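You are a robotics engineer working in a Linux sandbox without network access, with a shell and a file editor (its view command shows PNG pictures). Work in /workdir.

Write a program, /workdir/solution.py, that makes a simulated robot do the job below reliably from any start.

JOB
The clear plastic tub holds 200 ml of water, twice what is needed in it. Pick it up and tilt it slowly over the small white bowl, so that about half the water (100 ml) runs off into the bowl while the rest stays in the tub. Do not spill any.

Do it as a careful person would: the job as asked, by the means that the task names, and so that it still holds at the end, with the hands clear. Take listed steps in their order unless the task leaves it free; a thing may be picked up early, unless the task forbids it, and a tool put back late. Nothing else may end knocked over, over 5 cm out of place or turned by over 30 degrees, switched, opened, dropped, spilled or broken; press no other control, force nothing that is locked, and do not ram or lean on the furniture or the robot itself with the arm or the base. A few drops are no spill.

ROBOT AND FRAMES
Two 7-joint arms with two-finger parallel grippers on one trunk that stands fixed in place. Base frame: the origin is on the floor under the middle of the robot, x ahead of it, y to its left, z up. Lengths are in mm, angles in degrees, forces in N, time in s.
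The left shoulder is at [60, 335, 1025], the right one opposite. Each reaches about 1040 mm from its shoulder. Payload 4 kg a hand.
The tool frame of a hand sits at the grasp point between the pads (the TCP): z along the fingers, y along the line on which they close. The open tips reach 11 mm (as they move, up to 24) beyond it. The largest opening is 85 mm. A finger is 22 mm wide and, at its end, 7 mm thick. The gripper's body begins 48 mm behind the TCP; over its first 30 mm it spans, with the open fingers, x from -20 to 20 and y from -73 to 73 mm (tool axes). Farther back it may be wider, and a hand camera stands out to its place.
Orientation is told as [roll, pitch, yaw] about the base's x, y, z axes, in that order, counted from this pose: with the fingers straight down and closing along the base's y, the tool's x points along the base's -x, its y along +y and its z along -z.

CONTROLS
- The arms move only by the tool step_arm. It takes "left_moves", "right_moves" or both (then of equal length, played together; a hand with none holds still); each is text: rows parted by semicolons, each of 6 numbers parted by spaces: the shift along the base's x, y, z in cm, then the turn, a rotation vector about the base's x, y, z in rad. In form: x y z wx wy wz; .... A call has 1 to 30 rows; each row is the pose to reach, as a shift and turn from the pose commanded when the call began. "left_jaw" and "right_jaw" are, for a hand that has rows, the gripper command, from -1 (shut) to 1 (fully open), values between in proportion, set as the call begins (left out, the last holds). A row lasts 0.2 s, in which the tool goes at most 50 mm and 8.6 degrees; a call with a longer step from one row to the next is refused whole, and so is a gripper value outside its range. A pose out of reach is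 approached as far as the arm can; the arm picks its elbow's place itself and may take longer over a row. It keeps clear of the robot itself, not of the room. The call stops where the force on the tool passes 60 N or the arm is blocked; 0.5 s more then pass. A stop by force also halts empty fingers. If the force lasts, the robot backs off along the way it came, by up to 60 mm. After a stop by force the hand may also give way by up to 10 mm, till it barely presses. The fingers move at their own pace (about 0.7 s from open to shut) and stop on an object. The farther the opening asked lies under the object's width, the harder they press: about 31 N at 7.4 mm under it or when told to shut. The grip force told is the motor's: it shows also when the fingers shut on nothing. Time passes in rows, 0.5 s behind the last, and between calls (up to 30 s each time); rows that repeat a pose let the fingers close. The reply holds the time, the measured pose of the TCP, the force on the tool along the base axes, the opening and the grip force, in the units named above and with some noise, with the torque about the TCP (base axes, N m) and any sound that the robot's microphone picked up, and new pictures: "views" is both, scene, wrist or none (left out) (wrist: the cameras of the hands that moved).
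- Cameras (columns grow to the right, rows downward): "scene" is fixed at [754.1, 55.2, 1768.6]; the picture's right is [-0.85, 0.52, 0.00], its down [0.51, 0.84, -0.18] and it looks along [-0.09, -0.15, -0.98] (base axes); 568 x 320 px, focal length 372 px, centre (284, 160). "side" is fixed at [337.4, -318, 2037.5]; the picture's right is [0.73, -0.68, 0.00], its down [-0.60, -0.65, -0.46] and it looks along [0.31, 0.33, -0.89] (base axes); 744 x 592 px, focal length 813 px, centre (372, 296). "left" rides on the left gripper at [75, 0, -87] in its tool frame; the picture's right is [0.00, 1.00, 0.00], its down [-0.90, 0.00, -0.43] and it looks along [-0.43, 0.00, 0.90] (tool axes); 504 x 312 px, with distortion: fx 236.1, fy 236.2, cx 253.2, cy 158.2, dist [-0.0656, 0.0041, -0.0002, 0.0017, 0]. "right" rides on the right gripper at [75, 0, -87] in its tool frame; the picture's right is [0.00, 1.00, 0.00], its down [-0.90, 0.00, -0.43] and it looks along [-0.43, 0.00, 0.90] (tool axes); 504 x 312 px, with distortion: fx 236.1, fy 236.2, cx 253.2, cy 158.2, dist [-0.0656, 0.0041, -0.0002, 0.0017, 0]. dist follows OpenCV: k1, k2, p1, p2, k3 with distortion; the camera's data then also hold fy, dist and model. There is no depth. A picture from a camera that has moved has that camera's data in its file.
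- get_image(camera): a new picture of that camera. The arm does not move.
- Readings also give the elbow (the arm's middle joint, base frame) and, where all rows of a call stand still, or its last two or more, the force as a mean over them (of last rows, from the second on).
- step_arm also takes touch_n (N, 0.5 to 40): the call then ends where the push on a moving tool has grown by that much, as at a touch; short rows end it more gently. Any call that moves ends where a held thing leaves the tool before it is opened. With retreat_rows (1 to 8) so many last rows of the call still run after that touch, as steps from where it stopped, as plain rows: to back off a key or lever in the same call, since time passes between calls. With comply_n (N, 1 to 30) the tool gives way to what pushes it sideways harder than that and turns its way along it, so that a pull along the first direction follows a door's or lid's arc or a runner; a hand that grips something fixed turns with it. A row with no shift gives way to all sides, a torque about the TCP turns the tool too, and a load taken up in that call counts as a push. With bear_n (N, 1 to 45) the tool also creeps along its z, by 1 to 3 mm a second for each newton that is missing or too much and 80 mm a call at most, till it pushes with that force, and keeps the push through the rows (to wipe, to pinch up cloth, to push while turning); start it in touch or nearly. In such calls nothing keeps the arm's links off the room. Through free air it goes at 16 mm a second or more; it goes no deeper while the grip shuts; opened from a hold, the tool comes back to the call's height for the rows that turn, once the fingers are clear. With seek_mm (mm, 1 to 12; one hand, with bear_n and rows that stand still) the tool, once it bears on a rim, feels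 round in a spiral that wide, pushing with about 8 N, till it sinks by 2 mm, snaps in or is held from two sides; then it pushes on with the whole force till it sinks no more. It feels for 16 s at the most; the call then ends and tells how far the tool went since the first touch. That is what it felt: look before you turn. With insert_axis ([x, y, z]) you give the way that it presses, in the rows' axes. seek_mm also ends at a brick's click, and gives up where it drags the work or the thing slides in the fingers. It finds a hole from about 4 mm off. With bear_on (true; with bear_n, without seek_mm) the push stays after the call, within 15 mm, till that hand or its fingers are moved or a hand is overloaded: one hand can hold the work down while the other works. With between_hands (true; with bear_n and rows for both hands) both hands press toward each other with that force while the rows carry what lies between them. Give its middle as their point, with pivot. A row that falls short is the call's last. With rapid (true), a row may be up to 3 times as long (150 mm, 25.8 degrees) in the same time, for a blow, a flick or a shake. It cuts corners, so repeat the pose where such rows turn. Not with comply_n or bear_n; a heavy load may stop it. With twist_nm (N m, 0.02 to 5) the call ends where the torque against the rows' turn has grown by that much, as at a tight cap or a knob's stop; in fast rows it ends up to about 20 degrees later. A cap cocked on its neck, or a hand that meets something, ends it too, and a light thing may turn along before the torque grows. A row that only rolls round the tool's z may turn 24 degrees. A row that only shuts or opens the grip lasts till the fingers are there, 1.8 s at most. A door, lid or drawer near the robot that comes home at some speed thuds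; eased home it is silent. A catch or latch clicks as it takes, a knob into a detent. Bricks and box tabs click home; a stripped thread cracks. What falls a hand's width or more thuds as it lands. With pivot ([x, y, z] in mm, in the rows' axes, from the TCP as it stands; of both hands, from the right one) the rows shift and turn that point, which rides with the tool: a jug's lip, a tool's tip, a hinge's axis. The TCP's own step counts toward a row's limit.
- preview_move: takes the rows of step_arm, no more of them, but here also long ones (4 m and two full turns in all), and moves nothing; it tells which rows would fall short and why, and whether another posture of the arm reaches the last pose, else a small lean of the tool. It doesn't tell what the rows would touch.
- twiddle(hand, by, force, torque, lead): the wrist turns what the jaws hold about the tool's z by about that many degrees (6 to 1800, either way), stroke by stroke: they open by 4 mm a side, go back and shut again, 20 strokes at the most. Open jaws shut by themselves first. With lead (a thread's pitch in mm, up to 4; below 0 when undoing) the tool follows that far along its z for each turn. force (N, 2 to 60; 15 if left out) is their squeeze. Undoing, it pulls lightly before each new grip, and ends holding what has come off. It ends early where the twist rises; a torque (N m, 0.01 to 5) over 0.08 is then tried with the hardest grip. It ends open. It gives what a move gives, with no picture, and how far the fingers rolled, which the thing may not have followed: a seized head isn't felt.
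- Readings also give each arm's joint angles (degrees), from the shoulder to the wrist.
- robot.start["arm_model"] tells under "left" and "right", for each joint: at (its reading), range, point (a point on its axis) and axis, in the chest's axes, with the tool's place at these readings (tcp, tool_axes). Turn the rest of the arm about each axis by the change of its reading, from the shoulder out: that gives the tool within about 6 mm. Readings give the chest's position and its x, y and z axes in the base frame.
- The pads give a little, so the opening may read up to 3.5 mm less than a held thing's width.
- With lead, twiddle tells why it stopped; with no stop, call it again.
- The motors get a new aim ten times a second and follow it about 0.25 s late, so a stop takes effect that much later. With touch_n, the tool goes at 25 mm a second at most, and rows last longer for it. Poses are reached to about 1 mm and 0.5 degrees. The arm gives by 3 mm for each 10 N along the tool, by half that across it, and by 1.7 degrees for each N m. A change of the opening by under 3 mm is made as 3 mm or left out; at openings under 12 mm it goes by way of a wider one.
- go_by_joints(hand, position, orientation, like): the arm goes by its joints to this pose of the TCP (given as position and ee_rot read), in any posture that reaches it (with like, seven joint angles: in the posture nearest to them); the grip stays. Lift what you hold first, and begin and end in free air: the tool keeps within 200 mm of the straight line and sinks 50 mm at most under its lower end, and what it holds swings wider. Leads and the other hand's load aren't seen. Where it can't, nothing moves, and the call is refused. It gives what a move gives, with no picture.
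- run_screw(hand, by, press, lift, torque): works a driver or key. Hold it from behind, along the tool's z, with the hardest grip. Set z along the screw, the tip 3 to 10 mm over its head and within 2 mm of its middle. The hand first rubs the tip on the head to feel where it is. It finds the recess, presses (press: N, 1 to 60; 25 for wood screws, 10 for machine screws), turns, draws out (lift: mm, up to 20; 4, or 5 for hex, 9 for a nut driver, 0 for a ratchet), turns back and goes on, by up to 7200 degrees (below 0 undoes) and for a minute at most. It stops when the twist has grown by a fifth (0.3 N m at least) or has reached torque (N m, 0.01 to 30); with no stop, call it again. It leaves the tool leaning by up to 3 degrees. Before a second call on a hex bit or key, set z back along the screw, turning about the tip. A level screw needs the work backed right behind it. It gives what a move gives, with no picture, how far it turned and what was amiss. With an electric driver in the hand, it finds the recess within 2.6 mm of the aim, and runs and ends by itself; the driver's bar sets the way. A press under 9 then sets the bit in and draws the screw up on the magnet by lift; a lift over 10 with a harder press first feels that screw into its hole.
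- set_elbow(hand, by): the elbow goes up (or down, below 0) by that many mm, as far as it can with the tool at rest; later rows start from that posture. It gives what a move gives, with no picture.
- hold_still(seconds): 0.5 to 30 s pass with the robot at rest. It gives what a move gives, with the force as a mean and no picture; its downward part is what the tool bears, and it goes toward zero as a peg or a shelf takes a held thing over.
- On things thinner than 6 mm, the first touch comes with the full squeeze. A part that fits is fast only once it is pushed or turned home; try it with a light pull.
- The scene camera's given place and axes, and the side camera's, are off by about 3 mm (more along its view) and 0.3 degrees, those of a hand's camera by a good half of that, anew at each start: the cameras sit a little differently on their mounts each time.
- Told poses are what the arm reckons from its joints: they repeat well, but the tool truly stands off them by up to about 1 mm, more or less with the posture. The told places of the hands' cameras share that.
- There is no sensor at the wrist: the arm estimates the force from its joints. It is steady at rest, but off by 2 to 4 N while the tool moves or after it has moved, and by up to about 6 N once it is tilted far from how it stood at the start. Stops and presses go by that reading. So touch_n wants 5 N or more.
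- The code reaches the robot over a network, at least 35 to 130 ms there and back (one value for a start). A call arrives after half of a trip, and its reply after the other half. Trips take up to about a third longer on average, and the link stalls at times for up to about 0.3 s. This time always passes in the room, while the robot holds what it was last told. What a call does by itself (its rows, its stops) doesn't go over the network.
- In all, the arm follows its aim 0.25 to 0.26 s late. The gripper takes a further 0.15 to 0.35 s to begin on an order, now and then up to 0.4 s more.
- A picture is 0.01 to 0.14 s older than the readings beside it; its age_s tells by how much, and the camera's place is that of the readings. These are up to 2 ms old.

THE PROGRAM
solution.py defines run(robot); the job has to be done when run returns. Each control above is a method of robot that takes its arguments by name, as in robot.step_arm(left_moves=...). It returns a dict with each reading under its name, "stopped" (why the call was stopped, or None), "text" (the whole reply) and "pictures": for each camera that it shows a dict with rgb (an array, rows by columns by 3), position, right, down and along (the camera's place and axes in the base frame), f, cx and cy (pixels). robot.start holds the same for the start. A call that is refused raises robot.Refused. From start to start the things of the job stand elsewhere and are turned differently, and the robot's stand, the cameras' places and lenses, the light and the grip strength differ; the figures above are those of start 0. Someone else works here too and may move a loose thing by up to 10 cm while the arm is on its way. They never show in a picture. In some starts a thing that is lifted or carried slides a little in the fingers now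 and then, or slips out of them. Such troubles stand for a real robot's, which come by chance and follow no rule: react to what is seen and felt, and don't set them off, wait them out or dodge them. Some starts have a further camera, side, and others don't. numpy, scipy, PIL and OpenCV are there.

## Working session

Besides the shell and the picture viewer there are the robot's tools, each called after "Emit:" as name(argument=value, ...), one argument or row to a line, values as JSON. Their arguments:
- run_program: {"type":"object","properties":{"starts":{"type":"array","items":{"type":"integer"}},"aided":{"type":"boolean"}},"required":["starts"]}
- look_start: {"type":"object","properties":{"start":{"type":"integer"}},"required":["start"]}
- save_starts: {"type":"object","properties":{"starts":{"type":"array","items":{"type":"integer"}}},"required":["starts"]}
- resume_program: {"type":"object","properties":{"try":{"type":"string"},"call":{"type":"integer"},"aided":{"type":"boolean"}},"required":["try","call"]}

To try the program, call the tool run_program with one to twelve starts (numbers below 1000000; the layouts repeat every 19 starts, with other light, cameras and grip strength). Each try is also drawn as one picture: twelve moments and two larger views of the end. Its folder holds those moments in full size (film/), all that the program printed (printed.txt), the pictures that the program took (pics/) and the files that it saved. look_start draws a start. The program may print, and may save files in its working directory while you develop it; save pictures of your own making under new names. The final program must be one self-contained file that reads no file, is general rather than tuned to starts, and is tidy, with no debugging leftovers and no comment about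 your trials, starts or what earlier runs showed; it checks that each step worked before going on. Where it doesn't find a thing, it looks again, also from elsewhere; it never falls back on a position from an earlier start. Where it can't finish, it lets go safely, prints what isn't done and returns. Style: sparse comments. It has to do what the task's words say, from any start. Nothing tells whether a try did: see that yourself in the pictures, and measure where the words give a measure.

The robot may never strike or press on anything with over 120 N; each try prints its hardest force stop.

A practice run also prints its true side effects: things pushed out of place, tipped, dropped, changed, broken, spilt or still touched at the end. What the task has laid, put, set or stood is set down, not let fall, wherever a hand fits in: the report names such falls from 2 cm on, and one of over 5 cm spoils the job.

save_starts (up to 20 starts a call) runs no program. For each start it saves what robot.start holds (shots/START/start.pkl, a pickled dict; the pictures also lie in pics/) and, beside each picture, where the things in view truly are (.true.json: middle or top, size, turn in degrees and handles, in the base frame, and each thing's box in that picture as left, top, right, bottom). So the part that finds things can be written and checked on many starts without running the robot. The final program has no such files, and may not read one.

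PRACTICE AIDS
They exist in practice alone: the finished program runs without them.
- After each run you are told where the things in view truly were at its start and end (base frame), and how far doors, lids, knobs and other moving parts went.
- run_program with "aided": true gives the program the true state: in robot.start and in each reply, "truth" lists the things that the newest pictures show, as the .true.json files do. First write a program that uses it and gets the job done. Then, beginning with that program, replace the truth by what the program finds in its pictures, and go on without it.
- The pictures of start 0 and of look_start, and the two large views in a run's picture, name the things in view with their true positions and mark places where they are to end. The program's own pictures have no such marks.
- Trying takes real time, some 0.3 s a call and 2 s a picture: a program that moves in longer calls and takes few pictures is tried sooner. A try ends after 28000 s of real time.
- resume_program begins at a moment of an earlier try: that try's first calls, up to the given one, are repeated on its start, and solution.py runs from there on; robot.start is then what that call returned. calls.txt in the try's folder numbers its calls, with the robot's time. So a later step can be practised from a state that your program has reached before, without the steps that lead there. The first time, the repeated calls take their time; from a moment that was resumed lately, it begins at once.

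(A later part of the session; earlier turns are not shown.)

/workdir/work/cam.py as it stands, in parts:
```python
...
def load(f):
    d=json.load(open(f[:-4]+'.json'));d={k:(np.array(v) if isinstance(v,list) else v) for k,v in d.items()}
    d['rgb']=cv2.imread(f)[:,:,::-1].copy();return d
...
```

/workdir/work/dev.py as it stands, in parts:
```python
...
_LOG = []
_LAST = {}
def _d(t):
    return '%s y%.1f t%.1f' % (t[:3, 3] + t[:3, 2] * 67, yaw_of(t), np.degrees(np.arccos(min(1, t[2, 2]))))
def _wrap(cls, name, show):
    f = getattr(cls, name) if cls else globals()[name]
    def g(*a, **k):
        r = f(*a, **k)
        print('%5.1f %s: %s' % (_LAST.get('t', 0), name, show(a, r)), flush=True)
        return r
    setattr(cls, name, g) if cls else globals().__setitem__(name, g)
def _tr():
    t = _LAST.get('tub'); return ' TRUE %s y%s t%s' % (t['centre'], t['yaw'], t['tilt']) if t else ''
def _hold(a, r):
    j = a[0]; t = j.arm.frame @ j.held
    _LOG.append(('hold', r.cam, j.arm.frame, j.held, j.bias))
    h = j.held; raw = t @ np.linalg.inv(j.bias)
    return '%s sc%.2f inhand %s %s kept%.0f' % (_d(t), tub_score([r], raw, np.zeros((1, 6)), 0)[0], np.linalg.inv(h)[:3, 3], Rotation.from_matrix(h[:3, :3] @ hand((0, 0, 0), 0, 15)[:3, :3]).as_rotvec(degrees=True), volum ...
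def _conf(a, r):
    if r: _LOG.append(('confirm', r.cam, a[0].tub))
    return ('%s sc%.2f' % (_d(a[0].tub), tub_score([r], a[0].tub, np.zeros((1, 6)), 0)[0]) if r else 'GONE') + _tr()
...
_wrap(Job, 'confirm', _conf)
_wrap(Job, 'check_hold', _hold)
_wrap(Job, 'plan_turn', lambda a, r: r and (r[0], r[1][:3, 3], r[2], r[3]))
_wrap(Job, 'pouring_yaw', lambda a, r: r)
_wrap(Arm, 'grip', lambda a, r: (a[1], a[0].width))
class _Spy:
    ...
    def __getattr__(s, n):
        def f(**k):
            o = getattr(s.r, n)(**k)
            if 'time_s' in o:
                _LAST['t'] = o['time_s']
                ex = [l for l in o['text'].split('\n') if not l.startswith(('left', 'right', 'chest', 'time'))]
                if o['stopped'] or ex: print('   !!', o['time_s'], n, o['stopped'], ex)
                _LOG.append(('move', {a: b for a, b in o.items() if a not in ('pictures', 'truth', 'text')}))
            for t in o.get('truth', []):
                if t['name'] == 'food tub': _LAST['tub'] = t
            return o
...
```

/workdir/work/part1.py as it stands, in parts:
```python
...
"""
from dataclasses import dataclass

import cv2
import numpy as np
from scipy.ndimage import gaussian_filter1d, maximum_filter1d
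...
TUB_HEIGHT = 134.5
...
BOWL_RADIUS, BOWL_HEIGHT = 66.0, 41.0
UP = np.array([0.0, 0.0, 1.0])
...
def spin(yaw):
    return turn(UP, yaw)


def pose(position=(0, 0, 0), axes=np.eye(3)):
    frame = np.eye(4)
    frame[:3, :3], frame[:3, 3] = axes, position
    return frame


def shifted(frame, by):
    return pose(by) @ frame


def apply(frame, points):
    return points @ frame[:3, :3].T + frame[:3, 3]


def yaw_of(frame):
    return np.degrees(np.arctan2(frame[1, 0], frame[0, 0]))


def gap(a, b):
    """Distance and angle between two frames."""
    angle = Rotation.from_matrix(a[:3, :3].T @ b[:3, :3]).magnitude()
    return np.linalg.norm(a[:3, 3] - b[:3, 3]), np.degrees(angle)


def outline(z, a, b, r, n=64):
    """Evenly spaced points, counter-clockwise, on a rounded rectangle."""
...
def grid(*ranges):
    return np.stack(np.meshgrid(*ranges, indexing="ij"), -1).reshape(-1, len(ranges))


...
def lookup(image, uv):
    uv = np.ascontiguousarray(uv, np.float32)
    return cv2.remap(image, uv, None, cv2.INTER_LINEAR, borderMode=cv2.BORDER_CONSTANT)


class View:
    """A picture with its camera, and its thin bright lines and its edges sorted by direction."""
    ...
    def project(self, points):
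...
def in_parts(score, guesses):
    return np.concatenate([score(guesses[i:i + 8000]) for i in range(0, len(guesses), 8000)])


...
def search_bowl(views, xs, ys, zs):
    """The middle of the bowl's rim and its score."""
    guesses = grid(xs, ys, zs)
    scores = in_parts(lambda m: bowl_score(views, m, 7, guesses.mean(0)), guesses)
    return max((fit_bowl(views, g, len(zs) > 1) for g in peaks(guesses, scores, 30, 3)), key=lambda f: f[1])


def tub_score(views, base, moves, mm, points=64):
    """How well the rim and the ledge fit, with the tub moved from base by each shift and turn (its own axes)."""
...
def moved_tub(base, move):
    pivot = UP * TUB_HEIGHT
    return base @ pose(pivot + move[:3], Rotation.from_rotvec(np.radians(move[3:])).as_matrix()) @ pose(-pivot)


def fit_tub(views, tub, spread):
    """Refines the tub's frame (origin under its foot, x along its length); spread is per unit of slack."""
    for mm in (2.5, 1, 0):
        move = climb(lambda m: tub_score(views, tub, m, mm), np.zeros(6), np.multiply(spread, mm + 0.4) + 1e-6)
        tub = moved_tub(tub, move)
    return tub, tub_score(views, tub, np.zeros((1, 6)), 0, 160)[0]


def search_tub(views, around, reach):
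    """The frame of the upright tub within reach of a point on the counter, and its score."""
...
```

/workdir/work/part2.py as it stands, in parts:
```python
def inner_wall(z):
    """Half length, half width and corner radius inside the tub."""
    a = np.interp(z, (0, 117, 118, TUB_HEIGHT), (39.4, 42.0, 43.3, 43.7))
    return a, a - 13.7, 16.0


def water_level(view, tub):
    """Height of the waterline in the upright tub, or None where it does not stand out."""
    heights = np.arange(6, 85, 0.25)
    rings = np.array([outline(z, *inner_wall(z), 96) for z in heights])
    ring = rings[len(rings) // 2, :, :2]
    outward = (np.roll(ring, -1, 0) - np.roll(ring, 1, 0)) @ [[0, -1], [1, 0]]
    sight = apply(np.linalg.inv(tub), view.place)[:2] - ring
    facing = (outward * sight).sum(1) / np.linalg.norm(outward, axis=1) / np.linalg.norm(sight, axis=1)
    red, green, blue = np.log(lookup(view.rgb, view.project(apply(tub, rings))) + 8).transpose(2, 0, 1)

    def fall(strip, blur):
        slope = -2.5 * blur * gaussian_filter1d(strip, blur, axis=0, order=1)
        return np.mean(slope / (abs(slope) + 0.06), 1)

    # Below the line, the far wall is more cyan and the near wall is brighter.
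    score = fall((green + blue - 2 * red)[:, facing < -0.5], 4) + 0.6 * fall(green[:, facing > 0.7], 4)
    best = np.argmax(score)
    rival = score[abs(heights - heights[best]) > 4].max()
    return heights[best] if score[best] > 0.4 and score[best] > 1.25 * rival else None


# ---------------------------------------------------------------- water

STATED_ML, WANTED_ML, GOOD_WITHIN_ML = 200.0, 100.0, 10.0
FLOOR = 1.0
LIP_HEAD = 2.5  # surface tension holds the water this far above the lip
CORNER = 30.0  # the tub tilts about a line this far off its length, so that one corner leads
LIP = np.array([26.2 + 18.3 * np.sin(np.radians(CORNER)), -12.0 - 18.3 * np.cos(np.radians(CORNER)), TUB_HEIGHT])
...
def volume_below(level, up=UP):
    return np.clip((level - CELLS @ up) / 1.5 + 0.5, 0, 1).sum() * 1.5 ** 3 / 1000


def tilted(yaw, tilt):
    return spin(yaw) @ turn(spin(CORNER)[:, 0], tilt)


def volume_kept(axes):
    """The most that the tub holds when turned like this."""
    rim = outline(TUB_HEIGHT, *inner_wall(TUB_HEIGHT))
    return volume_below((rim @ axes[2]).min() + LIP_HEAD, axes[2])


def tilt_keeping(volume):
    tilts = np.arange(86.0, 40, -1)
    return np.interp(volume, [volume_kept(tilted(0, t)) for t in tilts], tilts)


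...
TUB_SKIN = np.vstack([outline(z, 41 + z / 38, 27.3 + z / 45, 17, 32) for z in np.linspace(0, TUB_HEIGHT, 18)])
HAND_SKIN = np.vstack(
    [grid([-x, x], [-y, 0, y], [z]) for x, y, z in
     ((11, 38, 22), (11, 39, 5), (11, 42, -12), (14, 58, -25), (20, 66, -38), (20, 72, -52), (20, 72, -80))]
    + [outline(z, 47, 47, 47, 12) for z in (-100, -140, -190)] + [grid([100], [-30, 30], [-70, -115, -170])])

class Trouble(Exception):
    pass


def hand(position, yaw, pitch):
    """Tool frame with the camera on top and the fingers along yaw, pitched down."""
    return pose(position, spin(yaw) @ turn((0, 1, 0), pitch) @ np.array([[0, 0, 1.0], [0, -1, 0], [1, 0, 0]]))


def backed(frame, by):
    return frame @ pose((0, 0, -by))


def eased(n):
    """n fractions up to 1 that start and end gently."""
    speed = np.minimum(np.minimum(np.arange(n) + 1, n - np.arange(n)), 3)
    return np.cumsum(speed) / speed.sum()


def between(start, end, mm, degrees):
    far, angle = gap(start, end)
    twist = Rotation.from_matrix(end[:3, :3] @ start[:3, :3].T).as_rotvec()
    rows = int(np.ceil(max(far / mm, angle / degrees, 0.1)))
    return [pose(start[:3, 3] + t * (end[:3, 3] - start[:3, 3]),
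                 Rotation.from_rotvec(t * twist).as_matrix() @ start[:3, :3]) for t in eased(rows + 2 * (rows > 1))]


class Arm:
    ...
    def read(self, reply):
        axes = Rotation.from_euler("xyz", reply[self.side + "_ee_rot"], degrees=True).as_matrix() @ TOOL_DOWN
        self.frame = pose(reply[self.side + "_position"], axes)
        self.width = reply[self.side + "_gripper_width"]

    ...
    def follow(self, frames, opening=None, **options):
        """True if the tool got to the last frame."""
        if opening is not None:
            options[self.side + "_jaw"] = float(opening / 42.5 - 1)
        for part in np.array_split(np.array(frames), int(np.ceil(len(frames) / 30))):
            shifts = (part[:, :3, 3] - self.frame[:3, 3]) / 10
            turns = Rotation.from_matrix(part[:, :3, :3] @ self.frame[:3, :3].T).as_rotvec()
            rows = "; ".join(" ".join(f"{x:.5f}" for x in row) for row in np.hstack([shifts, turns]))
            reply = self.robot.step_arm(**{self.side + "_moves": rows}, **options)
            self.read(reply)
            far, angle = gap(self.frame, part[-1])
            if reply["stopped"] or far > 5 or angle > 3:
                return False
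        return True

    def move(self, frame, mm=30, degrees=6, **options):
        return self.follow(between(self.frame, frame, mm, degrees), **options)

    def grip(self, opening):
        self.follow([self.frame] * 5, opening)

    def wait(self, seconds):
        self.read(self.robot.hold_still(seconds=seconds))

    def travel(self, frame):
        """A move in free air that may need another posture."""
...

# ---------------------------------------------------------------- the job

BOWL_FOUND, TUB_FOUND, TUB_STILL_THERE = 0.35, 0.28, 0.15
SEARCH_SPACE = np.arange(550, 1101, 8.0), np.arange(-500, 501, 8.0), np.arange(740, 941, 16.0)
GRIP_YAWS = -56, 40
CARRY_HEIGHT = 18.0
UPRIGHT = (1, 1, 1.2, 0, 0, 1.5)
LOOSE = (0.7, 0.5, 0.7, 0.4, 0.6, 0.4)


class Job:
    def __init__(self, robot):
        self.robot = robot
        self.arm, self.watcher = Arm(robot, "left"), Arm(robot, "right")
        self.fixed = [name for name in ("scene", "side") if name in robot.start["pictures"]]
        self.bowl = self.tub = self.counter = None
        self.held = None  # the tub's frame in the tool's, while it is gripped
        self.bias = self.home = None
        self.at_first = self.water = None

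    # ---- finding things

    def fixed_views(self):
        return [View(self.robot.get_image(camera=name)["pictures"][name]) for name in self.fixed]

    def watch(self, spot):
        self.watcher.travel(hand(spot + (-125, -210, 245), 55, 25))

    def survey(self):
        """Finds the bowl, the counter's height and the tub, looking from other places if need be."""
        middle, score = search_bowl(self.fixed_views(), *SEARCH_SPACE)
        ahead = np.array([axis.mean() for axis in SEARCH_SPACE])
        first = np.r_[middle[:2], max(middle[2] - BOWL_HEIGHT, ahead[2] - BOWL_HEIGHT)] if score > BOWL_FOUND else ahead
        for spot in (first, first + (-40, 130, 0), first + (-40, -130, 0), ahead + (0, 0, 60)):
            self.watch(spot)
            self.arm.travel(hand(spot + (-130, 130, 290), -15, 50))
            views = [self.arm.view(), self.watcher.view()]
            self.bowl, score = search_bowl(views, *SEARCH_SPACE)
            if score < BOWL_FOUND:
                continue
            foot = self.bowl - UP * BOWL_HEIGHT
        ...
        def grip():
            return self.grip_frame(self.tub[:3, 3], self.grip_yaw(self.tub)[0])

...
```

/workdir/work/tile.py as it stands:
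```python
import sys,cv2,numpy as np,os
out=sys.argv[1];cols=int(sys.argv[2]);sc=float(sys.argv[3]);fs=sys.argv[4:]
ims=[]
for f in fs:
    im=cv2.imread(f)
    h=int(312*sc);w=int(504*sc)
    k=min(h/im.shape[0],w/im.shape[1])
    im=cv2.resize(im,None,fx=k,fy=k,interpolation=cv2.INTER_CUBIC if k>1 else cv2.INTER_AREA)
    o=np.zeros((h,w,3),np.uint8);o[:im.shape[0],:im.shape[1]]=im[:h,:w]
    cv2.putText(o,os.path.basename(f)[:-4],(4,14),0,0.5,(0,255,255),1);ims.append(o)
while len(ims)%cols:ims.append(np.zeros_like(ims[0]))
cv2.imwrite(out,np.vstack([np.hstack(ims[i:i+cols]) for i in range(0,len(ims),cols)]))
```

```bash
cd /workdir
python3 - <<'E'
import pickle,numpy as np
np.set_printoptions(precision=1,suppress=True,linewidth=200)
L=pickle.load(open('runs/008_start11/log.pkl','rb'))
for e in L[-9:]:
    if e[0]=='move':
        o=e[1]; print(o['time_s'],o['left_position'],o['left_ft_force'],o['left_torque'],o['left_gripper_width'],o['left_grip_force'],o['stopped'])
for s in (1,5,7):
    L=pickle.load(open(f'runs/008_start{s}/log.pkl','rb'))
    print(s,[(e[1]['left_gripper_width'],e[1]['left_grip_force']) for e in L if e[0]=='move' and e[1]['left_gripper_width']<70])
E
ls runs/008_start11/pics/*.png runs/008_start11/film; cat runs/008_start11/calls.txt | cut -c1-150
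```

```text
25.6 [827.7, 166.0, 891.0] [-3.0, 4.2, 0.1] [-0.41, 0.12, -0.52] 85.2 0.1 None
29.2 [905.4, 153.4, 869.9] [-1.9, 4.5, 0.1] [-0.67, 0.07, -0.62] 85.2 0.1 None
32.0 [905.5, 154.0, 871.1] [-1.7, 4.9, -1.0] [-0.68, 0.03, -0.69] 57.6 31.2 None
34.9 [905.8, 153.6, 925.2] [-2.6, 3.6, -4.0] [-0.59, -0.09, -0.49] 59.6 29.8 None
37.6 [906.0, 154.2, 967.8] [-2.4, 4.0, -1.2] [-0.54, 0.12, -0.68] 11.2 1.9 stopped in row 9 (left hand): the held thing left the tool; the commanded pose is now the measured one
1 [(58.0, 35.2), (58.0, 35.6), (58.0, 35.8), (58.0, 35.9), (58.0, 35.2), (58.0, 35.4), (58.0, 35.3), (58.0, 34.8), (58.0, 35.6), (58.0, 35.3), (58.0, 35.6), (58.0, 35.3), (58.0, 35.2)]
5 [(58.1, 21.5), (58.1, 21.4), (58.1, 21.1), (58.1, 20.7), (58.1, 20.5), (58.1, 21.0), (58.1, 20.4), (58.1, 20.8), (58.1, 20.4), (58.1, 19.8), (58.1, 20.8), (58.1, 20.8), (58.1, 20.9), (58.1, 20.8)]
7 [(58.0, 34.4), (58.0, 34.5), (58.0, 34.0), (58.0, 34.4), (58.0, 34.6), (58.0, 34.7), (58.0, 34.3), (58.0, 33.7), (58.0, 33.7), (58.0, 34.1), (58.0, 34.3), (58.0, 34.0), (58.0, 34.0)]
runs/008_start11/pics/000_left.png
runs/008_start11/pics/000_right.png
runs/008_start11/pics/000_scene.png
runs/008_start11/pics/000_side.png
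runs/008_start11/pics/001_scene.png
runs/008_start11/pics/002_side.png
runs/008_start11/pics/006_left.png
runs/008_start11/pics/007_right.png
runs/008_start11/pics/010_left.png
runs/008_start11/pics/012_left.png
runs/008_start11/pics/015_left.png
runs/008_start11/pics/017_left.png
runs/008_start11/pics/021_left.png

runs/008_start11/film:
00_0s.png
01_0s.png
02_0s.png
03_13s.png
04_19s.png
05_19s.png
06_26s.png
07_26s.png
08_32s.png
09_38s.png
10_38s.png
11_38s.png
1 0.1 s get_image
2 0.2 s get_image
3 4.8 s go_by_joints
4 13.0 s go_by_joints
5 13.2 s get_image
6 13.3 s get_image
7 19.3 s step_arm
8 19.4 s get_image
9 23.0 s step_arm
10 23.1 s get_image
11 25.6 s step_arm
12 25.7 s get_image
13 29.2 s step_arm
14 29.3 s get_image
15 32.0 s step_arm
16 34.9 s step_arm
17 35.0 s get_image
18 37.6 s step_arm
```

```bash
cd /workdir && python3 work/tile.py /tmp/a.png 2 1.2 runs/008_start11/pics/017_left.png runs/008_start11/pics/021_left.png runs/008_start11/film/08_32s.png runs/008_start11/film/11_38s.png
```

```text
(no output)
```

View /tmp/a.png

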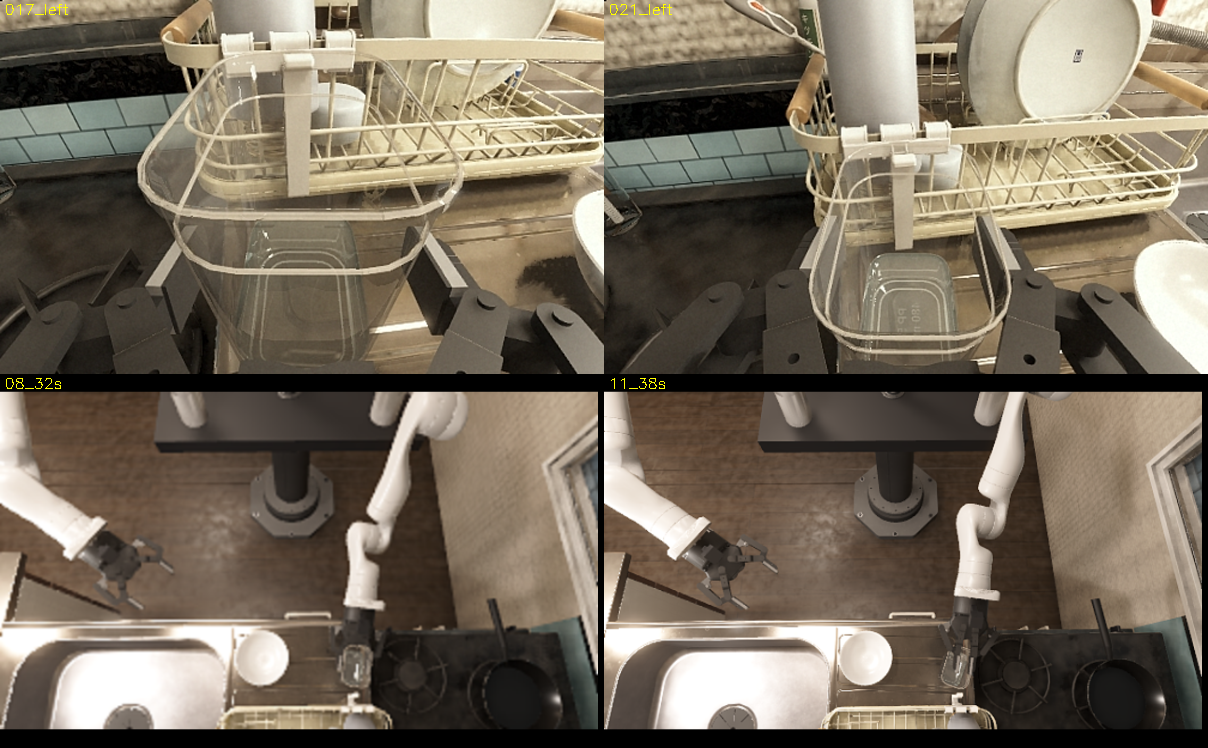

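```bash
cd /workdir && cat > work/t6.py <<'E'
import sys,re,pickle,numpy as np
exec(open('work/part1.py').read()+open('work/part2.py').read())
np.set_printoptions(precision=2,suppress=True,linewidth=200)
for run in ('007_start1','008_start1','008_start5','008_start7'):
    L=[e for e in pickle.load(open(f'runs/{run}/log.pkl','rb')) if e[0]=='hold']
    T=[int(l.split()[-1][1:]) for l in open(f'runs/{run}/printed.txt') if 'check_hold' in l]
    R=[]
    for e,t in zip(L,T):
        _,cam,F,held,bias=e
        if t<40: continue
        tub=F@held; raw=tub@np.linalg.inv(bias)
        rv=Rotation.from_matrix(held[:3,:3]@hand((0,0,0),0,15)[:3,:3]).as_rotvec()
        H=np.linalg.inv(hand((0,0,0),0,15)[:3,:3])
        a=Rotation.from_matrix(hand((0,0,0),0,15)[:3,:3]@held[:3,:3]).as_rotvec()
        kin=F[:3,:3]@H@Rotation.from_rotvec([0,a[1],0]).as_matrix()
        R.append([np.degrees(np.arccos(x[2,2]))-t for x in (tub,raw,kin)])
    R=np.array(R); print(run,'biased/raw/kin mean',R.mean(0),'sd',R.std(0),'bias',Rotation.from_matrix(bias[:3,:3]).as_rotvec(degrees=True),bias[:3,3])
for LIP_HEAD in (2.5,4,4.5,5):
    print(LIP_HEAD,[round(volume_kept(tilted(0,t))) for t in (71.8,72.8,73.3,75.4)],tilt_keeping(100),tilt_keeping(200))
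E
python3 work/t6.py
```

```text
007_start1 biased/raw/kin mean [ 0.47 -0.05  0.22] sd [0.4  0.37 0.36] bias [0.57 0.26 0.57] [-0.71  1.21 -0.07]
008_start1 biased/raw/kin mean [ 0.65 -0.07 -0.07] sd [0.4  0.4  0.37] bias [0.73 0.18 0.34] [-0.43  1.52 -0.07]
008_start5 biased/raw/kin mean [ 0.01 -0.26  0.47] sd [0.24 0.24 0.29] bias [0.23 0.14 0.02] [-0.4   0.42  0.04]
008_start7 biased/raw/kin mean [ 0.02 -0.12 -0.32] sd [0.36 0.36 0.37] bias [ 0.19 -0.05 -0.16] [ 0.1   0.34 -0.01]
2.5 [121, 109, 103, 80] 73.58878056942163 65.7112972715349
4 [134, 121, 115, 91] 74.60615028944859 66.75183254604198
4.5 [138, 125, 119, 95] 74.94442945761091 67.10064010987004
5 [142, 130, 124, 99] 75.29251893486077 67.44933186409195
```

```bash
cd /workdir && cat > work/t7.py <<'E'
import sys,re,pickle,numpy as np
src=open('work/part1.py').read()+open('work/part2.py').read()
src=src.replace("return heights[best] if score[best] > 0.4 and score[best] > 1.25 * rival else None","return heights[best],round(float(score[best]),2),round(float(rival),2)")
exec(src)
for run in sys.argv[1:]:
    L=[e for e in pickle.load(open(f'runs/{run}/log.pkl','rb')) if e[0]=='confirm'][:9]
    print(run,' | '.join('%d,%d: %s'%(np.linalg.norm(e[1]['position'][:2]-e[2][:2,3]),e[1]['position'][2]-e[2][2,3],'%.1f %.2f %.2f'%water_level(View(e[1]),e[2])) for e in L))
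E
python3 work/t7.py 007_start1 008_start1 008_start5 008_start7 008_start11
```

```text
007_start1 185,287: 52.0 1.13 0.31 | 149,184: 52.0 1.13 0.30 | 76,165: 53.2 0.85 0.52 | 137,206: 30.5 1.03 0.68 | 184,288: 29.8 0.94 0.45 | 149,184: 30.5 1.09 0.53 | 74,165: 29.8 0.68 0.47 | 152,186: 31.0 1.06 0.55 | 185,288: 30.0 0.89 0.58
008_start1 184,287: 52.0 1.12 0.51 | 150,184: 51.8 1.14 0.30 | 76,166: 52.8 0.82 0.52 | 73,171: 9.8 0.51 0.38 | 111,182: 32.8 0.98 0.40 | 150,194: 32.2 0.89 0.46
008_start5 182,288: 51.0 0.95 0.38 | 151,185: 51.5 1.15 0.27 | 74,166: 53.2 0.72 0.37 | 57,183: 24.5 0.34 0.27 | 94,202: 26.8 0.45 0.43 | 129,219: 25.5 0.72 0.38
008_start7 186,290: 51.0 0.98 0.15 | 151,186: 51.0 1.02 0.24 | 75,164: 52.2 0.92 0.39 | 75,165: 34.2 0.47 0.32 | 114,175: 34.8 0.95 0.17 | 153,186: 34.8 0.92 0.19
008_start11 185,288: 52.0 1.03 0.60 | 153,185: 50.5 1.08 0.37 | 73,164: 15.8 0.57 0.52
```

```bash
cd /workdir && cp work/part2.py work/part2_v1.py && python3 - <<'E'
p=open('work/part1.py').read()
p=p.replace("from dataclasses import dataclass\n\n","")
open('work/part1.py','w').write(p)
s=open('work/part2.py').read()
head=s[:s.index("# ---------------------------------------------------------------- the job")]
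a=head.index("def water_level"); b=head.index("# ---------------------------------------------------------------- water")
head=head[:a]+'''def water_level(views, tub):
    """Height of the waterline in the upright tub, or None where it does not stand out."""
    heights = np.arange(6, 85, 0.25)
    rings = np.array([outline(z, *inner_wall(z), 96) for z in heights])
    ring = rings[len(rings) // 2, :, :2]
    outward = (np.roll(ring, -1, 0) - np.roll(ring, 1, 0)) @ [[0, -1], [1, 0]]

    def fall(strip):
        slope = -10 * gaussian_filter1d(strip, 4, axis=0, order=1)
        return np.mean(slope / (abs(slope) + 0.06), 1)

    score = 0
    for view in views:
        sight = apply(np.linalg.inv(tub), view.place)[:2] - ring
        facing = (outward * sight).sum(1) / np.linalg.norm(outward, axis=1) / np.linalg.norm(sight, axis=1)
        red, green, blue = np.log(lookup(view.rgb, view.project(apply(tub, rings))) + 8).transpose(2, 0, 1)
        # Below the line, the far wall is more cyan and the near wall is brighter.
        score += (fall((green + blue - 2 * red)[:, facing < -0.5]) + 0.6 * fall(green[:, facing > 0.7])) / len(views)
    best = np.argmax(score)
    rival = score[abs(heights - heights[best]) > 4].max()
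    return heights[best] if score[best] > max(0.55, 1.25 * rival) else None


'''+head[b:]
head=head.replace("STATED_ML, WANTED_ML, GOOD_WITHIN_ML = 200.0, 100.0, 10.0","STATED_ML, WANTED_ML, GOOD_WITHIN_ML = 200.0, 100.0, 12.0")
head=head.replace("LIP_HEAD = 2.5 ","LIP_HEAD = 3.7 ")
head=head.replace('''class Trouble(Exception):
    pass


''','')
head=head.replace("far > 5 or angle > 3:","far > 5 or angle > 2.5:")
job='''# ---------------------------------------------------------------- the job

BOWL_FOUND, TUB_FOUND, TUB_STILL_THERE = 0.35, 0.28, 0.15
SEARCH_SPACE = np.arange(550, 1101, 8.0), np.arange(-500, 501, 8.0), np.arange(740, 941, 16.0)
GRIP_POINT, GRIP_YAWS = np.array([-10.0, 0.0, 70.0]), (-56, 40)
CARRY_HEIGHT = 30.0
UPRIGHT, LOOSE = (1, 1, 1.2, 0, 0, 1.5), (0.7, 0.5, 0.7, 0.4, 0.6, 0.4)
SLIDES = grid(np.arange(-24, 25, 2.0), [0], np.arange(-56, 9, 2.0), [0], np.arange(-16, 17, 2.0), [0])


class Trouble(Exception):
    """The job cannot go on."""


class BadHold(Exception):
    """The tub has slid far or out of the fingers, or cannot be carried as it is held."""


class Job:
    def __init__(self, robot):
        self.robot = robot
        self.arm, self.watcher = Arm(robot, "left"), Arm(robot, "right")
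        self.fixed = [name for name in ("scene", "side") if name in robot.start["pictures"]]
        self.bowl = self.first_bowl = self.counter = None
        self.tub = None  # where the tub stands, or stood when it was picked up
        self.held = None  # the tub's frame in the tool's, while it is gripped
        self.at_first = self.water = STATED_ML
        self.surplus = 0.0  # how much more a pour left in the tub than was reckoned
        self.has_poured = False

    @property
    def keep(self):
        return self.at_first - (WANTED_ML + self.at_first / 2) / 2

    # ---- finding things

    def fixed_views(self):
        return [View(self.robot.get_image(camera=name)["pictures"][name]) for name in self.fixed]

    def watch(self, spot):
        self.watcher.travel(hand(spot + (-125, -210, 245), 55, 25))

    def survey(self):
        """Finds the bowl, the counter's height and the tub, looking from other places if need be."""
        middle, score = search_bowl(self.fixed_views(), *SEARCH_SPACE)
        ahead = np.array([axis.mean() for axis in SEARCH_SPACE])
        first = np.r_[middle[:2], max(middle[2], ahead[2]) - BOWL_HEIGHT] if score > BOWL_FOUND else ahead
        for spot in (first, first + (-40, 130, 0), first + (-40, -130, 0), ahead + (0, 0, 60)):
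            self.watch(spot)
            self.arm.travel(hand(spot + (-130, 130, 290), -15, 50))
            views = [self.arm.view(), self.watcher.view()]
            middle, score = search_bowl(views, *SEARCH_SPACE)
            if score < BOWL_FOUND:
                continue
            foot = middle - UP * BOWL_HEIGHT
            tub, score = search_tub(views[:1], foot, 380)
            if score > TUB_FOUND - 0.04:
                self.tub, self.bowl, self.first_bowl, self.counter = tub, middle, middle, foot[2]
                if np.linalg.norm(foot - spot) > 60:
                    self.watch(foot)
                return
        raise Trouble("the tub and the bowl were not both found standing")

    def track_bowl(self):
        """Looks for the bowl again; returns how far it has moved, which is infinite if it is not seen."""
        steps = np.arange(-160, 161, 5.0)
        for views in (lambda: [self.watcher.view()], self.fixed_views, lambda: [self.arm.view()]):
            middle, score = search_bowl(views(), self.bowl[0] + steps, self.bowl[1] + steps, self.bowl[2:])
            if score > BOWL_FOUND:
                moved, self.bowl = np.linalg.norm(middle - self.bowl), middle
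                return moved
        return np.inf

    def look_down(self):
        """Finds the standing tub from above; returns the view."""
        for _ in range(5):
            foot = np.r_[self.tub[:2, 3], self.counter]
            self.arm.travel(hand(foot + (-80, 20, 220), -15, 50))
            view = self.arm.view()
            tub, score = search_tub([view], foot, 130)
            if score < TUB_FOUND:
                self.survey()
                continue
            self.tub = tub
            if np.linalg.norm(tub[:3, 3] - foot) < 30:
                return view
        raise Trouble("the tub is not seen standing")

    def confirm(self, earlier=()):
        """Refines the tub's place from where the hand is; returns the view, or None if the tub has gone."""
        view = self.arm.view()
        tub, score = fit_tub([view], self.tub, UPRIGHT)
        far, angle = gap(tub, self.tub)
        if score < TUB_STILL_THERE or far > 9 or angle > 6:
            return None
        self.tub = fit_tub([view, *earlier], tub, UPRIGHT)[0] if earlier else tub
        return view

    # ---- turning a tub that stands crosswise

    def grip_yaw(self, tub):
        """The yaw nearest to the tub's length from which it can be gripped, and how far off that is."""
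        along = (yaw_of(tub) + 100) % 180 - 100
        for off in sorted(range(-60, 61), key=abs):
            yaw = along + off
            if GRIP_YAWS[0] <= yaw <= GRIP_YAWS[1] and self.arm.spare(self.grip_frame(tub, yaw)) > 0:
                return yaw, abs(off)
        return 0, 90

    def grip_frame(self, tub, yaw=None):
        yaw = self.grip_yaw(tub)[0] if yaw is None else yaw
        return hand(tub[:3, 3] + spin(yaw) @ GRIP_POINT, yaw, 15)

    def plan_turn(self):
        """How far off the tub would then be, a pinch on its end wall (in its frame), the turn and the pull."""
        foot = self.tub[:3, 3]
        inward = np.r_[(self.arm.shoulder - foot)[:2], 0]
        inward /= np.linalg.norm(inward)
        across = 90 if (self.tub[:3, 1] @ inward) < 0 else -90
        plans = [(np.inf, 90, None, 0, 0)]
        for end, skew in grid([-1, 1], [0, -8, 8, -16, 16]):
            tips = spin(across) @ (12, 43.7 * end, TUB_HEIGHT - 11)
            first, pinch = (backed(hand(tips, across + s, 38), 24) for s in (skew, 0))
            if self.arm.spare(shifted(self.tub @ first, UP * 45)) < 0:
                continue
            for angle, pull in grid(np.arange(-110, 111, 5), [0, 20, 40]):
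                after = pose(foot + pull * inward, spin(angle) @ self.tub[:3, :3])
                spare = self.arm.spare(shifted(after @ pinch, UP * 45))
                if spare > 0 and abs((yaw_of(after) + across + 180) % 360 - 180) < 66:
                    yaw, off = self.grip_yaw(after)
                    edge = max(0, GRIP_YAWS[0] + 12 - yaw, yaw - GRIP_YAWS[1] + 12)
                    spare = min(spare, self.arm.spare(self.grip_frame(after, yaw)))
                    cost = 6 * off + 3 * abs(skew) + 2 * pull + edge + 0.2 * abs(angle) + 0.5 * max(0, 25 - spare)
                    plans.append((cost, off, first, angle, pull * inward))
        return min(plans, key=lambda plan: plan[0])[1:]

    def turn_tub(self, pinch, angle, pull, from_above):
        if self.arm.move(shifted(self.tub @ pinch, UP * 45), opening=26) and self.confirm([from_above]):
            if self.arm.move(self.tub @ pinch, mm=6, touch_n=10):
                self.arm.grip(0)
                if 1 < self.arm.width < 12:
                    lifted = shifted(self.tub, UP * 3)
                    after = pose(lifted[:3, 3] + pull, spin(angle) @ lifted[:3, :3])
                    self.arm.follow([f @ pinch for f in [lifted] * 2 + between(lifted, after, 4, 2.5)])
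                    self.arm.move(shifted(self.arm.frame, UP * -3))
                    self.tub = shifted(after, UP * -3)
                self.arm.grip(26)
            self.arm.move(shifted(self.arm.frame, UP * 45), mm=10)
        self.arm.move(backed(self.arm.frame, 40))

    def needed_turning(self, from_above):
        """Turns the tub if the fingers cannot reach round its narrow side as it stands."""
        off = self.grip_yaw(self.tub)[1]
        if off > 4:
            off_after, *plan = self.plan_turn()
            if off_after < off:
                self.turn_tub(*plan, from_above)
                return True
        if off > 15:
            raise Trouble("the tub is out of reach")
        return False

    # ---- taking and putting back

    def approach(self):
        """Brings the open hand before the tub, looking twice, and gauges the water; False if the tub has gone."""
        views = []
        for back, up in ((115, 95), (80, 0)):
            arrived = self.arm.move(shifted(backed(self.grip_frame(self.tub), back), UP * up), mm=20, opening=85)
            views.append(arrived and self.confirm())
            if not views[-1]:
                return False
        level = water_level(views, self.tub)
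        if level is not None:
            seen = volume_below(level)
            if self.has_poured:
                self.surplus = float(np.clip(self.surplus + seen - self.water, -25, 25))
                self.water = seen
            elif abs(seen - STATED_ML) < 60:
                self.at_first = self.water = seen
        return True

    def take(self):
        if self.arm.move(self.grip_frame(self.tub), mm=8) and self.confirm():
            self.arm.grip(0)
            if 53 < self.arm.width < 62:
                self.tub = pose(self.tub[:3, 3], spin(yaw_of(self.arm.frame[:, [2]])))
                self.held = np.linalg.inv(self.arm.frame) @ self.tub
        return self.held is not None

    def held_tub(self):
        return self.arm.frame @ self.held

    def feel_hold(self):
        if self.arm.width < 50:
            self.tub, self.held = self.held_tub(), None
            raise BadHold

    def check_hold(self):
        """Sees where the tub now sits in the fingers, and reckons what water it can still hold."""
        self.feel_hold()
        views, expected = [self.arm.view()], self.held_tub()
        slide = SLIDES[np.argmax(in_parts(lambda m: tub_score(views, expected, m, 1.5), SLIDES))]
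        stayed, slid = (fit_tub(views, guess, LOOSE) for guess in (expected, moved_tub(expected, slide)))
        tub, score = slid if slid[1] > stayed[1] + 0.02 else stayed
        if score > TUB_STILL_THERE:
            self.held = np.linalg.inv(self.arm.frame) @ tub
        room = volume_kept(self.held_tub()[:3, :3]) + self.surplus
        if room < self.water:
            self.water, self.has_poured = room, True
        if np.linalg.norm(np.linalg.inv(self.held)[:3, 3] - GRIP_POINT) > 22:
            raise BadHold

    def cleared(self, tubs):
        """These frames of the tub, each at the least height where it and the hand clear counter and bowl."""
        skin = np.vstack([TUB_SKIN, apply(np.linalg.inv(self.held), HAND_SKIN)])
        heights = []
        for tub in tubs:
            points = apply(tub, skin)
            outside = np.maximum(np.linalg.norm(points[:, :2] - self.bowl[:2], axis=1) - BOWL_RADIUS - 8, 0)
            ground = np.maximum(self.bowl[2] + 13 - 2 * outside, self.tub[2, 3] + CARRY_HEIGHT)
            heights.append(tub[2, 3] + (ground - points[:, 2]).max())
        heights = np.maximum(heights, gaussian_filter1d(maximum_filter1d(heights, 3), 1.0, mode="nearest"))
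        return [shifted(tub, UP * (z - tub[2, 3])) for tub, z in zip(tubs, heights)]

    def carry(self, tubs):
        frames = [tub @ np.linalg.inv(self.held) for tub in self.cleared(tubs)]
        arrived = self.arm.follow(between(self.arm.frame, frames[0], 5, 1.5) + frames[1:])
        self.feel_hold()
        if not arrived:
            raise BadHold

    def carry_to(self, tub):
        self.carry([self.held_tub()] + between(self.held_tub(), tub, 10, 2.5))

    def free_place(self):
        """Where the tub stood or, if the bowl has come there, a free spot as near as can be to where either stood."""
        shifts = grid(np.arange(-150, 151, 5.0), np.arange(-300, 151, 5.0), [0])
        shifts = shifts[np.linalg.norm((shifts + self.tub[:3, 3] - self.bowl)[:, :2], axis=1) > BOWL_RADIUS + 52]
        known = np.linspace(0, 1, 20)[:, None] * np.r_[self.first_bowl[:2] - self.tub[:2, 3], 0]
        astray = np.linalg.norm(shifts[:, None] - known, axis=2).min(1)
        return shifted(self.tub, shifts[np.argmin(np.linalg.norm(shifts, axis=1) + 4 * astray)])

    def is_grounded(self):
        tub = self.held_tub()
        return tub[2, 2] > 0.9 and apply(tub, TUB_SKIN)[:, 2].min() < self.tub[2, 3] + 8

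    def let_go(self):
        """Stands a held tub back, or where it has slid onto the counter, and draws the open hand away."""
        for _ in range(2):
            if self.held is not None and not self.is_grounded():
                self.track_bowl()
                with suppress(BadHold):
                    self.carry_to(self.free_place())
                    self.check_hold()
                    break
        if self.held is not None:
            self.tub = pose(np.r_[self.held_tub()[:2, 3], self.tub[2, 3]], spin(yaw_of(self.held_tub())))
            standing = self.tub @ np.linalg.inv(self.held)
            self.arm.move(shifted(standing, UP * 4), mm=5, degrees=1.5, touch_n=25)
            self.arm.move(shifted(standing, UP * -1.5), mm=2, touch_n=8)
            self.held = None
        self.arm.grip(85)
        self.arm.move(backed(self.arm.frame, 90), mm=12)
        self.arm.move(shifted(self.arm.frame, UP * 110))

    # ---- pouring

    def pouring(self, yaw, tilt):
        """The tub's frame at this tilt: first beside the bowl, then with its lip just short of the middle."""
        short = np.interp(tilt, (0, 45), (BOWL_RADIUS + 28, 12))
        axes = tilted(yaw, tilt)
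        return pose(self.bowl + spin(yaw + CORNER) @ (0, short, 0) - axes @ LIP, axes)

    def pouring_yaw(self):
        def spare(yaw):
            tubs = self.cleared([self.pouring(yaw, tilt) for tilt in range(0, 81, 10)])
            return min(self.arm.spare(tub @ np.linalg.inv(self.held)) for tub in tubs)

        return max(range(-55, -9, 5), key=lambda yaw: min(spare(yaw), 25) - 0.2 * abs(yaw + 25))

    def tilt(self, yaw, start, end, rate):
        tilts = start + (end - start) * eased(int(abs(end - start) / rate * 5) + 2)
        self.carry([self.pouring(yaw, tilt) for tilt in tilts])

    def pour(self):
        """Lifts the tub, tilts it stage by stage until it holds no more than it is to keep, and rights it."""
        self.carry_to(self.tub)
        self.check_hold()
        if self.track_bowl() == np.inf:
            return
        yaw, tilt = self.pouring_yaw(), 0
        self.carry_to(self.pouring(yaw, tilt))
        self.check_hold()
        last = tilt_keeping(self.keep - self.surplus)
        dry = tilt_keeping(self.water - self.surplus) - 8
        for end in (dry / 2, dry, last - 5, last - 1.5, last, last, last):
            if self.water < self.keep + 4:
                break
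            if self.track_bowl() > 10:
                return
            self.tilt(yaw, tilt, end, 9 if end <= dry else 1.5)
            tilt = end
            if end == last:
                self.arm.wait(3)
            self.check_hold()
        self.tilt(yaw, tilt, 0, 12)
        self.check_hold()

    # ---- all of it

    def is_enough(self):
        return self.water < self.keep + GOOD_WITHIN_ML

    def do(self):
        self.survey()
        for _ in range(14):
            if self.track_bowl() > 60:
                self.survey()
            from_above = self.look_down()
            if not self.is_enough() and self.needed_turning(from_above):
                continue
            there = self.approach()
            finished = there and self.is_enough()
            if there and not finished and self.take():
                with suppress(BadHold):
                    self.pour()
            self.let_go()
            if finished:
                return
        raise Trouble("too many attempts came to nothing")


def run(robot):
    job = Job(robot)
    try:
        job.do()
        verdict = "Done" if job.water > job.keep - 2 * GOOD_WITHIN_ML else "Not done: too much has run off"
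    except (Trouble, robot.Refused) as trouble:
        verdict = f"Not done: {trouble}"
        if job.arm.width < 80:
            with suppress(robot.Refused):
                job.let_go()
    print(f"{verdict}. About {job.at_first - job.water:.0f} ml were poured and {job.water:.0f} ml are in the tub.")
'''
open('work/part2.py','w').write(head+job)
p=open('work/part1.py').read()
p=p.replace('"""\nimport cv2','"""\nfrom contextlib import suppress\n\nimport cv2')
open('work/part1.py','w').write(p)
d=open('work/dev.py').read()
a=d.index('def _hold'); b=d.index('def _conf')
d=d[:a]+'''_check = Job.check_hold
def _hold(j):
    seen = []
    view = j.arm.view
    j.arm.view = lambda: (seen.append(view()), seen[-1])[1]
    try:
        _check(j)
    finally:
        del j.arm.view
        if j.held is None or not seen:
            print('%5.1f hold: GONE' % _LAST['t'] + _tr())
        else:
            t = j.held_tub(); h = j.held
            _LOG.append(('hold', seen[0].cam, j.arm.frame, j.held))
            print('%5.1f hold: %s sc%.2f in %s %s w%.1f ml%.0f' % (_LAST['t'], _d(t), tub_score(seen, t, np.zeros((1, 6)), 0)[0], np.linalg.inv(h)[:3, 3], Rotation.from_matrix(h[:3, :3] @ hand((0, 0, 0), 0, 15)[:3, :3]).as_rotvec(degrees=True), j.arm.width, j.water) + _tr(), flush=True)
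Job.check_hold = _hold
'''+d[b:]
d=d.replace("_wrap(Job, 'check_hold', _hold)\n","").replace("r and (r[0], r[1][:3, 3], r[2], r[3])","(r[0], r[1] is not None and r[1][:3, 3], r[2], r[3])")
d=d.replace("_wrap(Arm, 'grip'","_wrap(Job, 'free_place', lambda a, r: r[:3, 3] - a[0].tub[:3, 3])\n_wrap(Arm, 'grip'")
d=d.replace("print('   !!', o['time_s'], n, o['stopped'], ex)","print('   !!', o['time_s'], n, ex or o['stopped'])")
open('work/dev.py','w').write(d)
E
cat work/part1.py work/part2.py work/dev.py > solution.py; python3 -c "import solution" && head -12 solution.py
cat > work/t8.py <<'E'
import sys,pickle,time
exec(open('work/part1.py').read()+open('work/part2.py').read())
np.set_printoptions(precision=1,suppress=True)
L=[e for e in pickle.load(open('runs/008_start11/log.pkl','rb'))]
c=[e for e in L if e[0]=='confirm'][-1]; h=[e for e in L if e[0]=='hold'][0]
exp=shifted(c[2],UP*54); 
if exp[0,0]<0: exp=exp@pose(axes=spin(180))
views=[View(h[1])]; t=time.time()
slide = SLIDES[np.argmax(in_parts(lambda m: tub_score(views, exp, m, 1.5), SLIDES))]
tub,sc=fit_tub(views,moved_tub(exp,slide),LOOSE); print(slide,sc,apply(tub,UP*67),np.degrees(np.arccos(tub[2,2])),time.time()-t)
for run in ('007_start1','008_start5','008_start7'):
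    L=[e for e in pickle.load(open(f'runs/{run}/log.pkl','rb')) if e[0]=='confirm']
    print([water_level([View(L[i][1]),View(L[i+1][1])],L[i+1][2]) for i in range(len(L)-1) if L[i][1]['position'][2]-L[i][2][2,3]>280])
E
python3 work/t8.py
```

```text
"""Pour half of the water from the clear tub into the white bowl.

The left arm does the job; the right hand's camera watches the bowl.
Lengths are in mm, angles in degrees, volumes in ml.
"""
from contextlib import suppress

import cv2
import numpy as np
from scipy.ndimage import gaussian_filter1d, maximum_filter1d
from scipy.spatial.transform import Rotation

[  2.   0. -44.   0.  -2.   0.] 0.5052514 [918.2 151.2 878.1] 2.5805652027327817 0.584043025970459
[np.float64(53.0), np.float64(31.0), np.float64(31.5), np.float64(31.5), np.float64(31.75), np.float64(31.25), np.float64(29.25), np.float64(31.0)]
[np.float64(51.25)]
[np.float64(50.75)]
```

```bash
cd /workdir && python3 - <<'E'
s=open('work/part2.py').read()
s=s.replace('''def water_level(views, tub):
    """Height of the waterline in the upright tub, or None where it does not stand out."""''','''def water_level(sightings):
    """Height of the waterline in the upright tub (pairs of view and frame), or None where it does not stand out."""''')
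s=s.replace("    for view in views:\n        sight =","    for view, tub in sightings:\n        sight =")
s=s.replace("score += (fall((green + blue - 2 * red)[:, facing < -0.5]) + 0.6 * fall(green[:, facing > 0.7])) / len(views)","score += fall((green + blue - 2 * red)[:, facing < -0.5]) + 0.6 * fall(green[:, facing > 0.7])")
s=s.replace("max(0.55, 1.25 * rival)","max(0.55 * len(sightings), 1.25 * rival)")
s=s.replace('''        views = []
        for back, up in ((115, 95), (80, 0)):
            arrived = self.arm.move(shifted(backed(self.grip_frame(self.tub), back), UP * up), mm=20, opening=85)
            views.append(arrived and self.confirm())
            if not views[-1]:
                return False
        level = water_level(views, self.tub)
''','''        sightings = []
        for back, up in ((115, 95), (80, 0)):
            frame = shifted(backed(self.grip_frame(self.tub), back), UP * up)
            view = self.arm.move(frame, mm=20, opening=85) and self.confirm()
            if not view:
                return False
            sightings.append((view, self.tub))
        level = water_level(sightings)
''')
open('work/part2.py','w').write(s)
E
cat work/part1.py work/part2.py work/dev.py > solution.py; python3 -c "import solution"
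```

```text
(no output)
```

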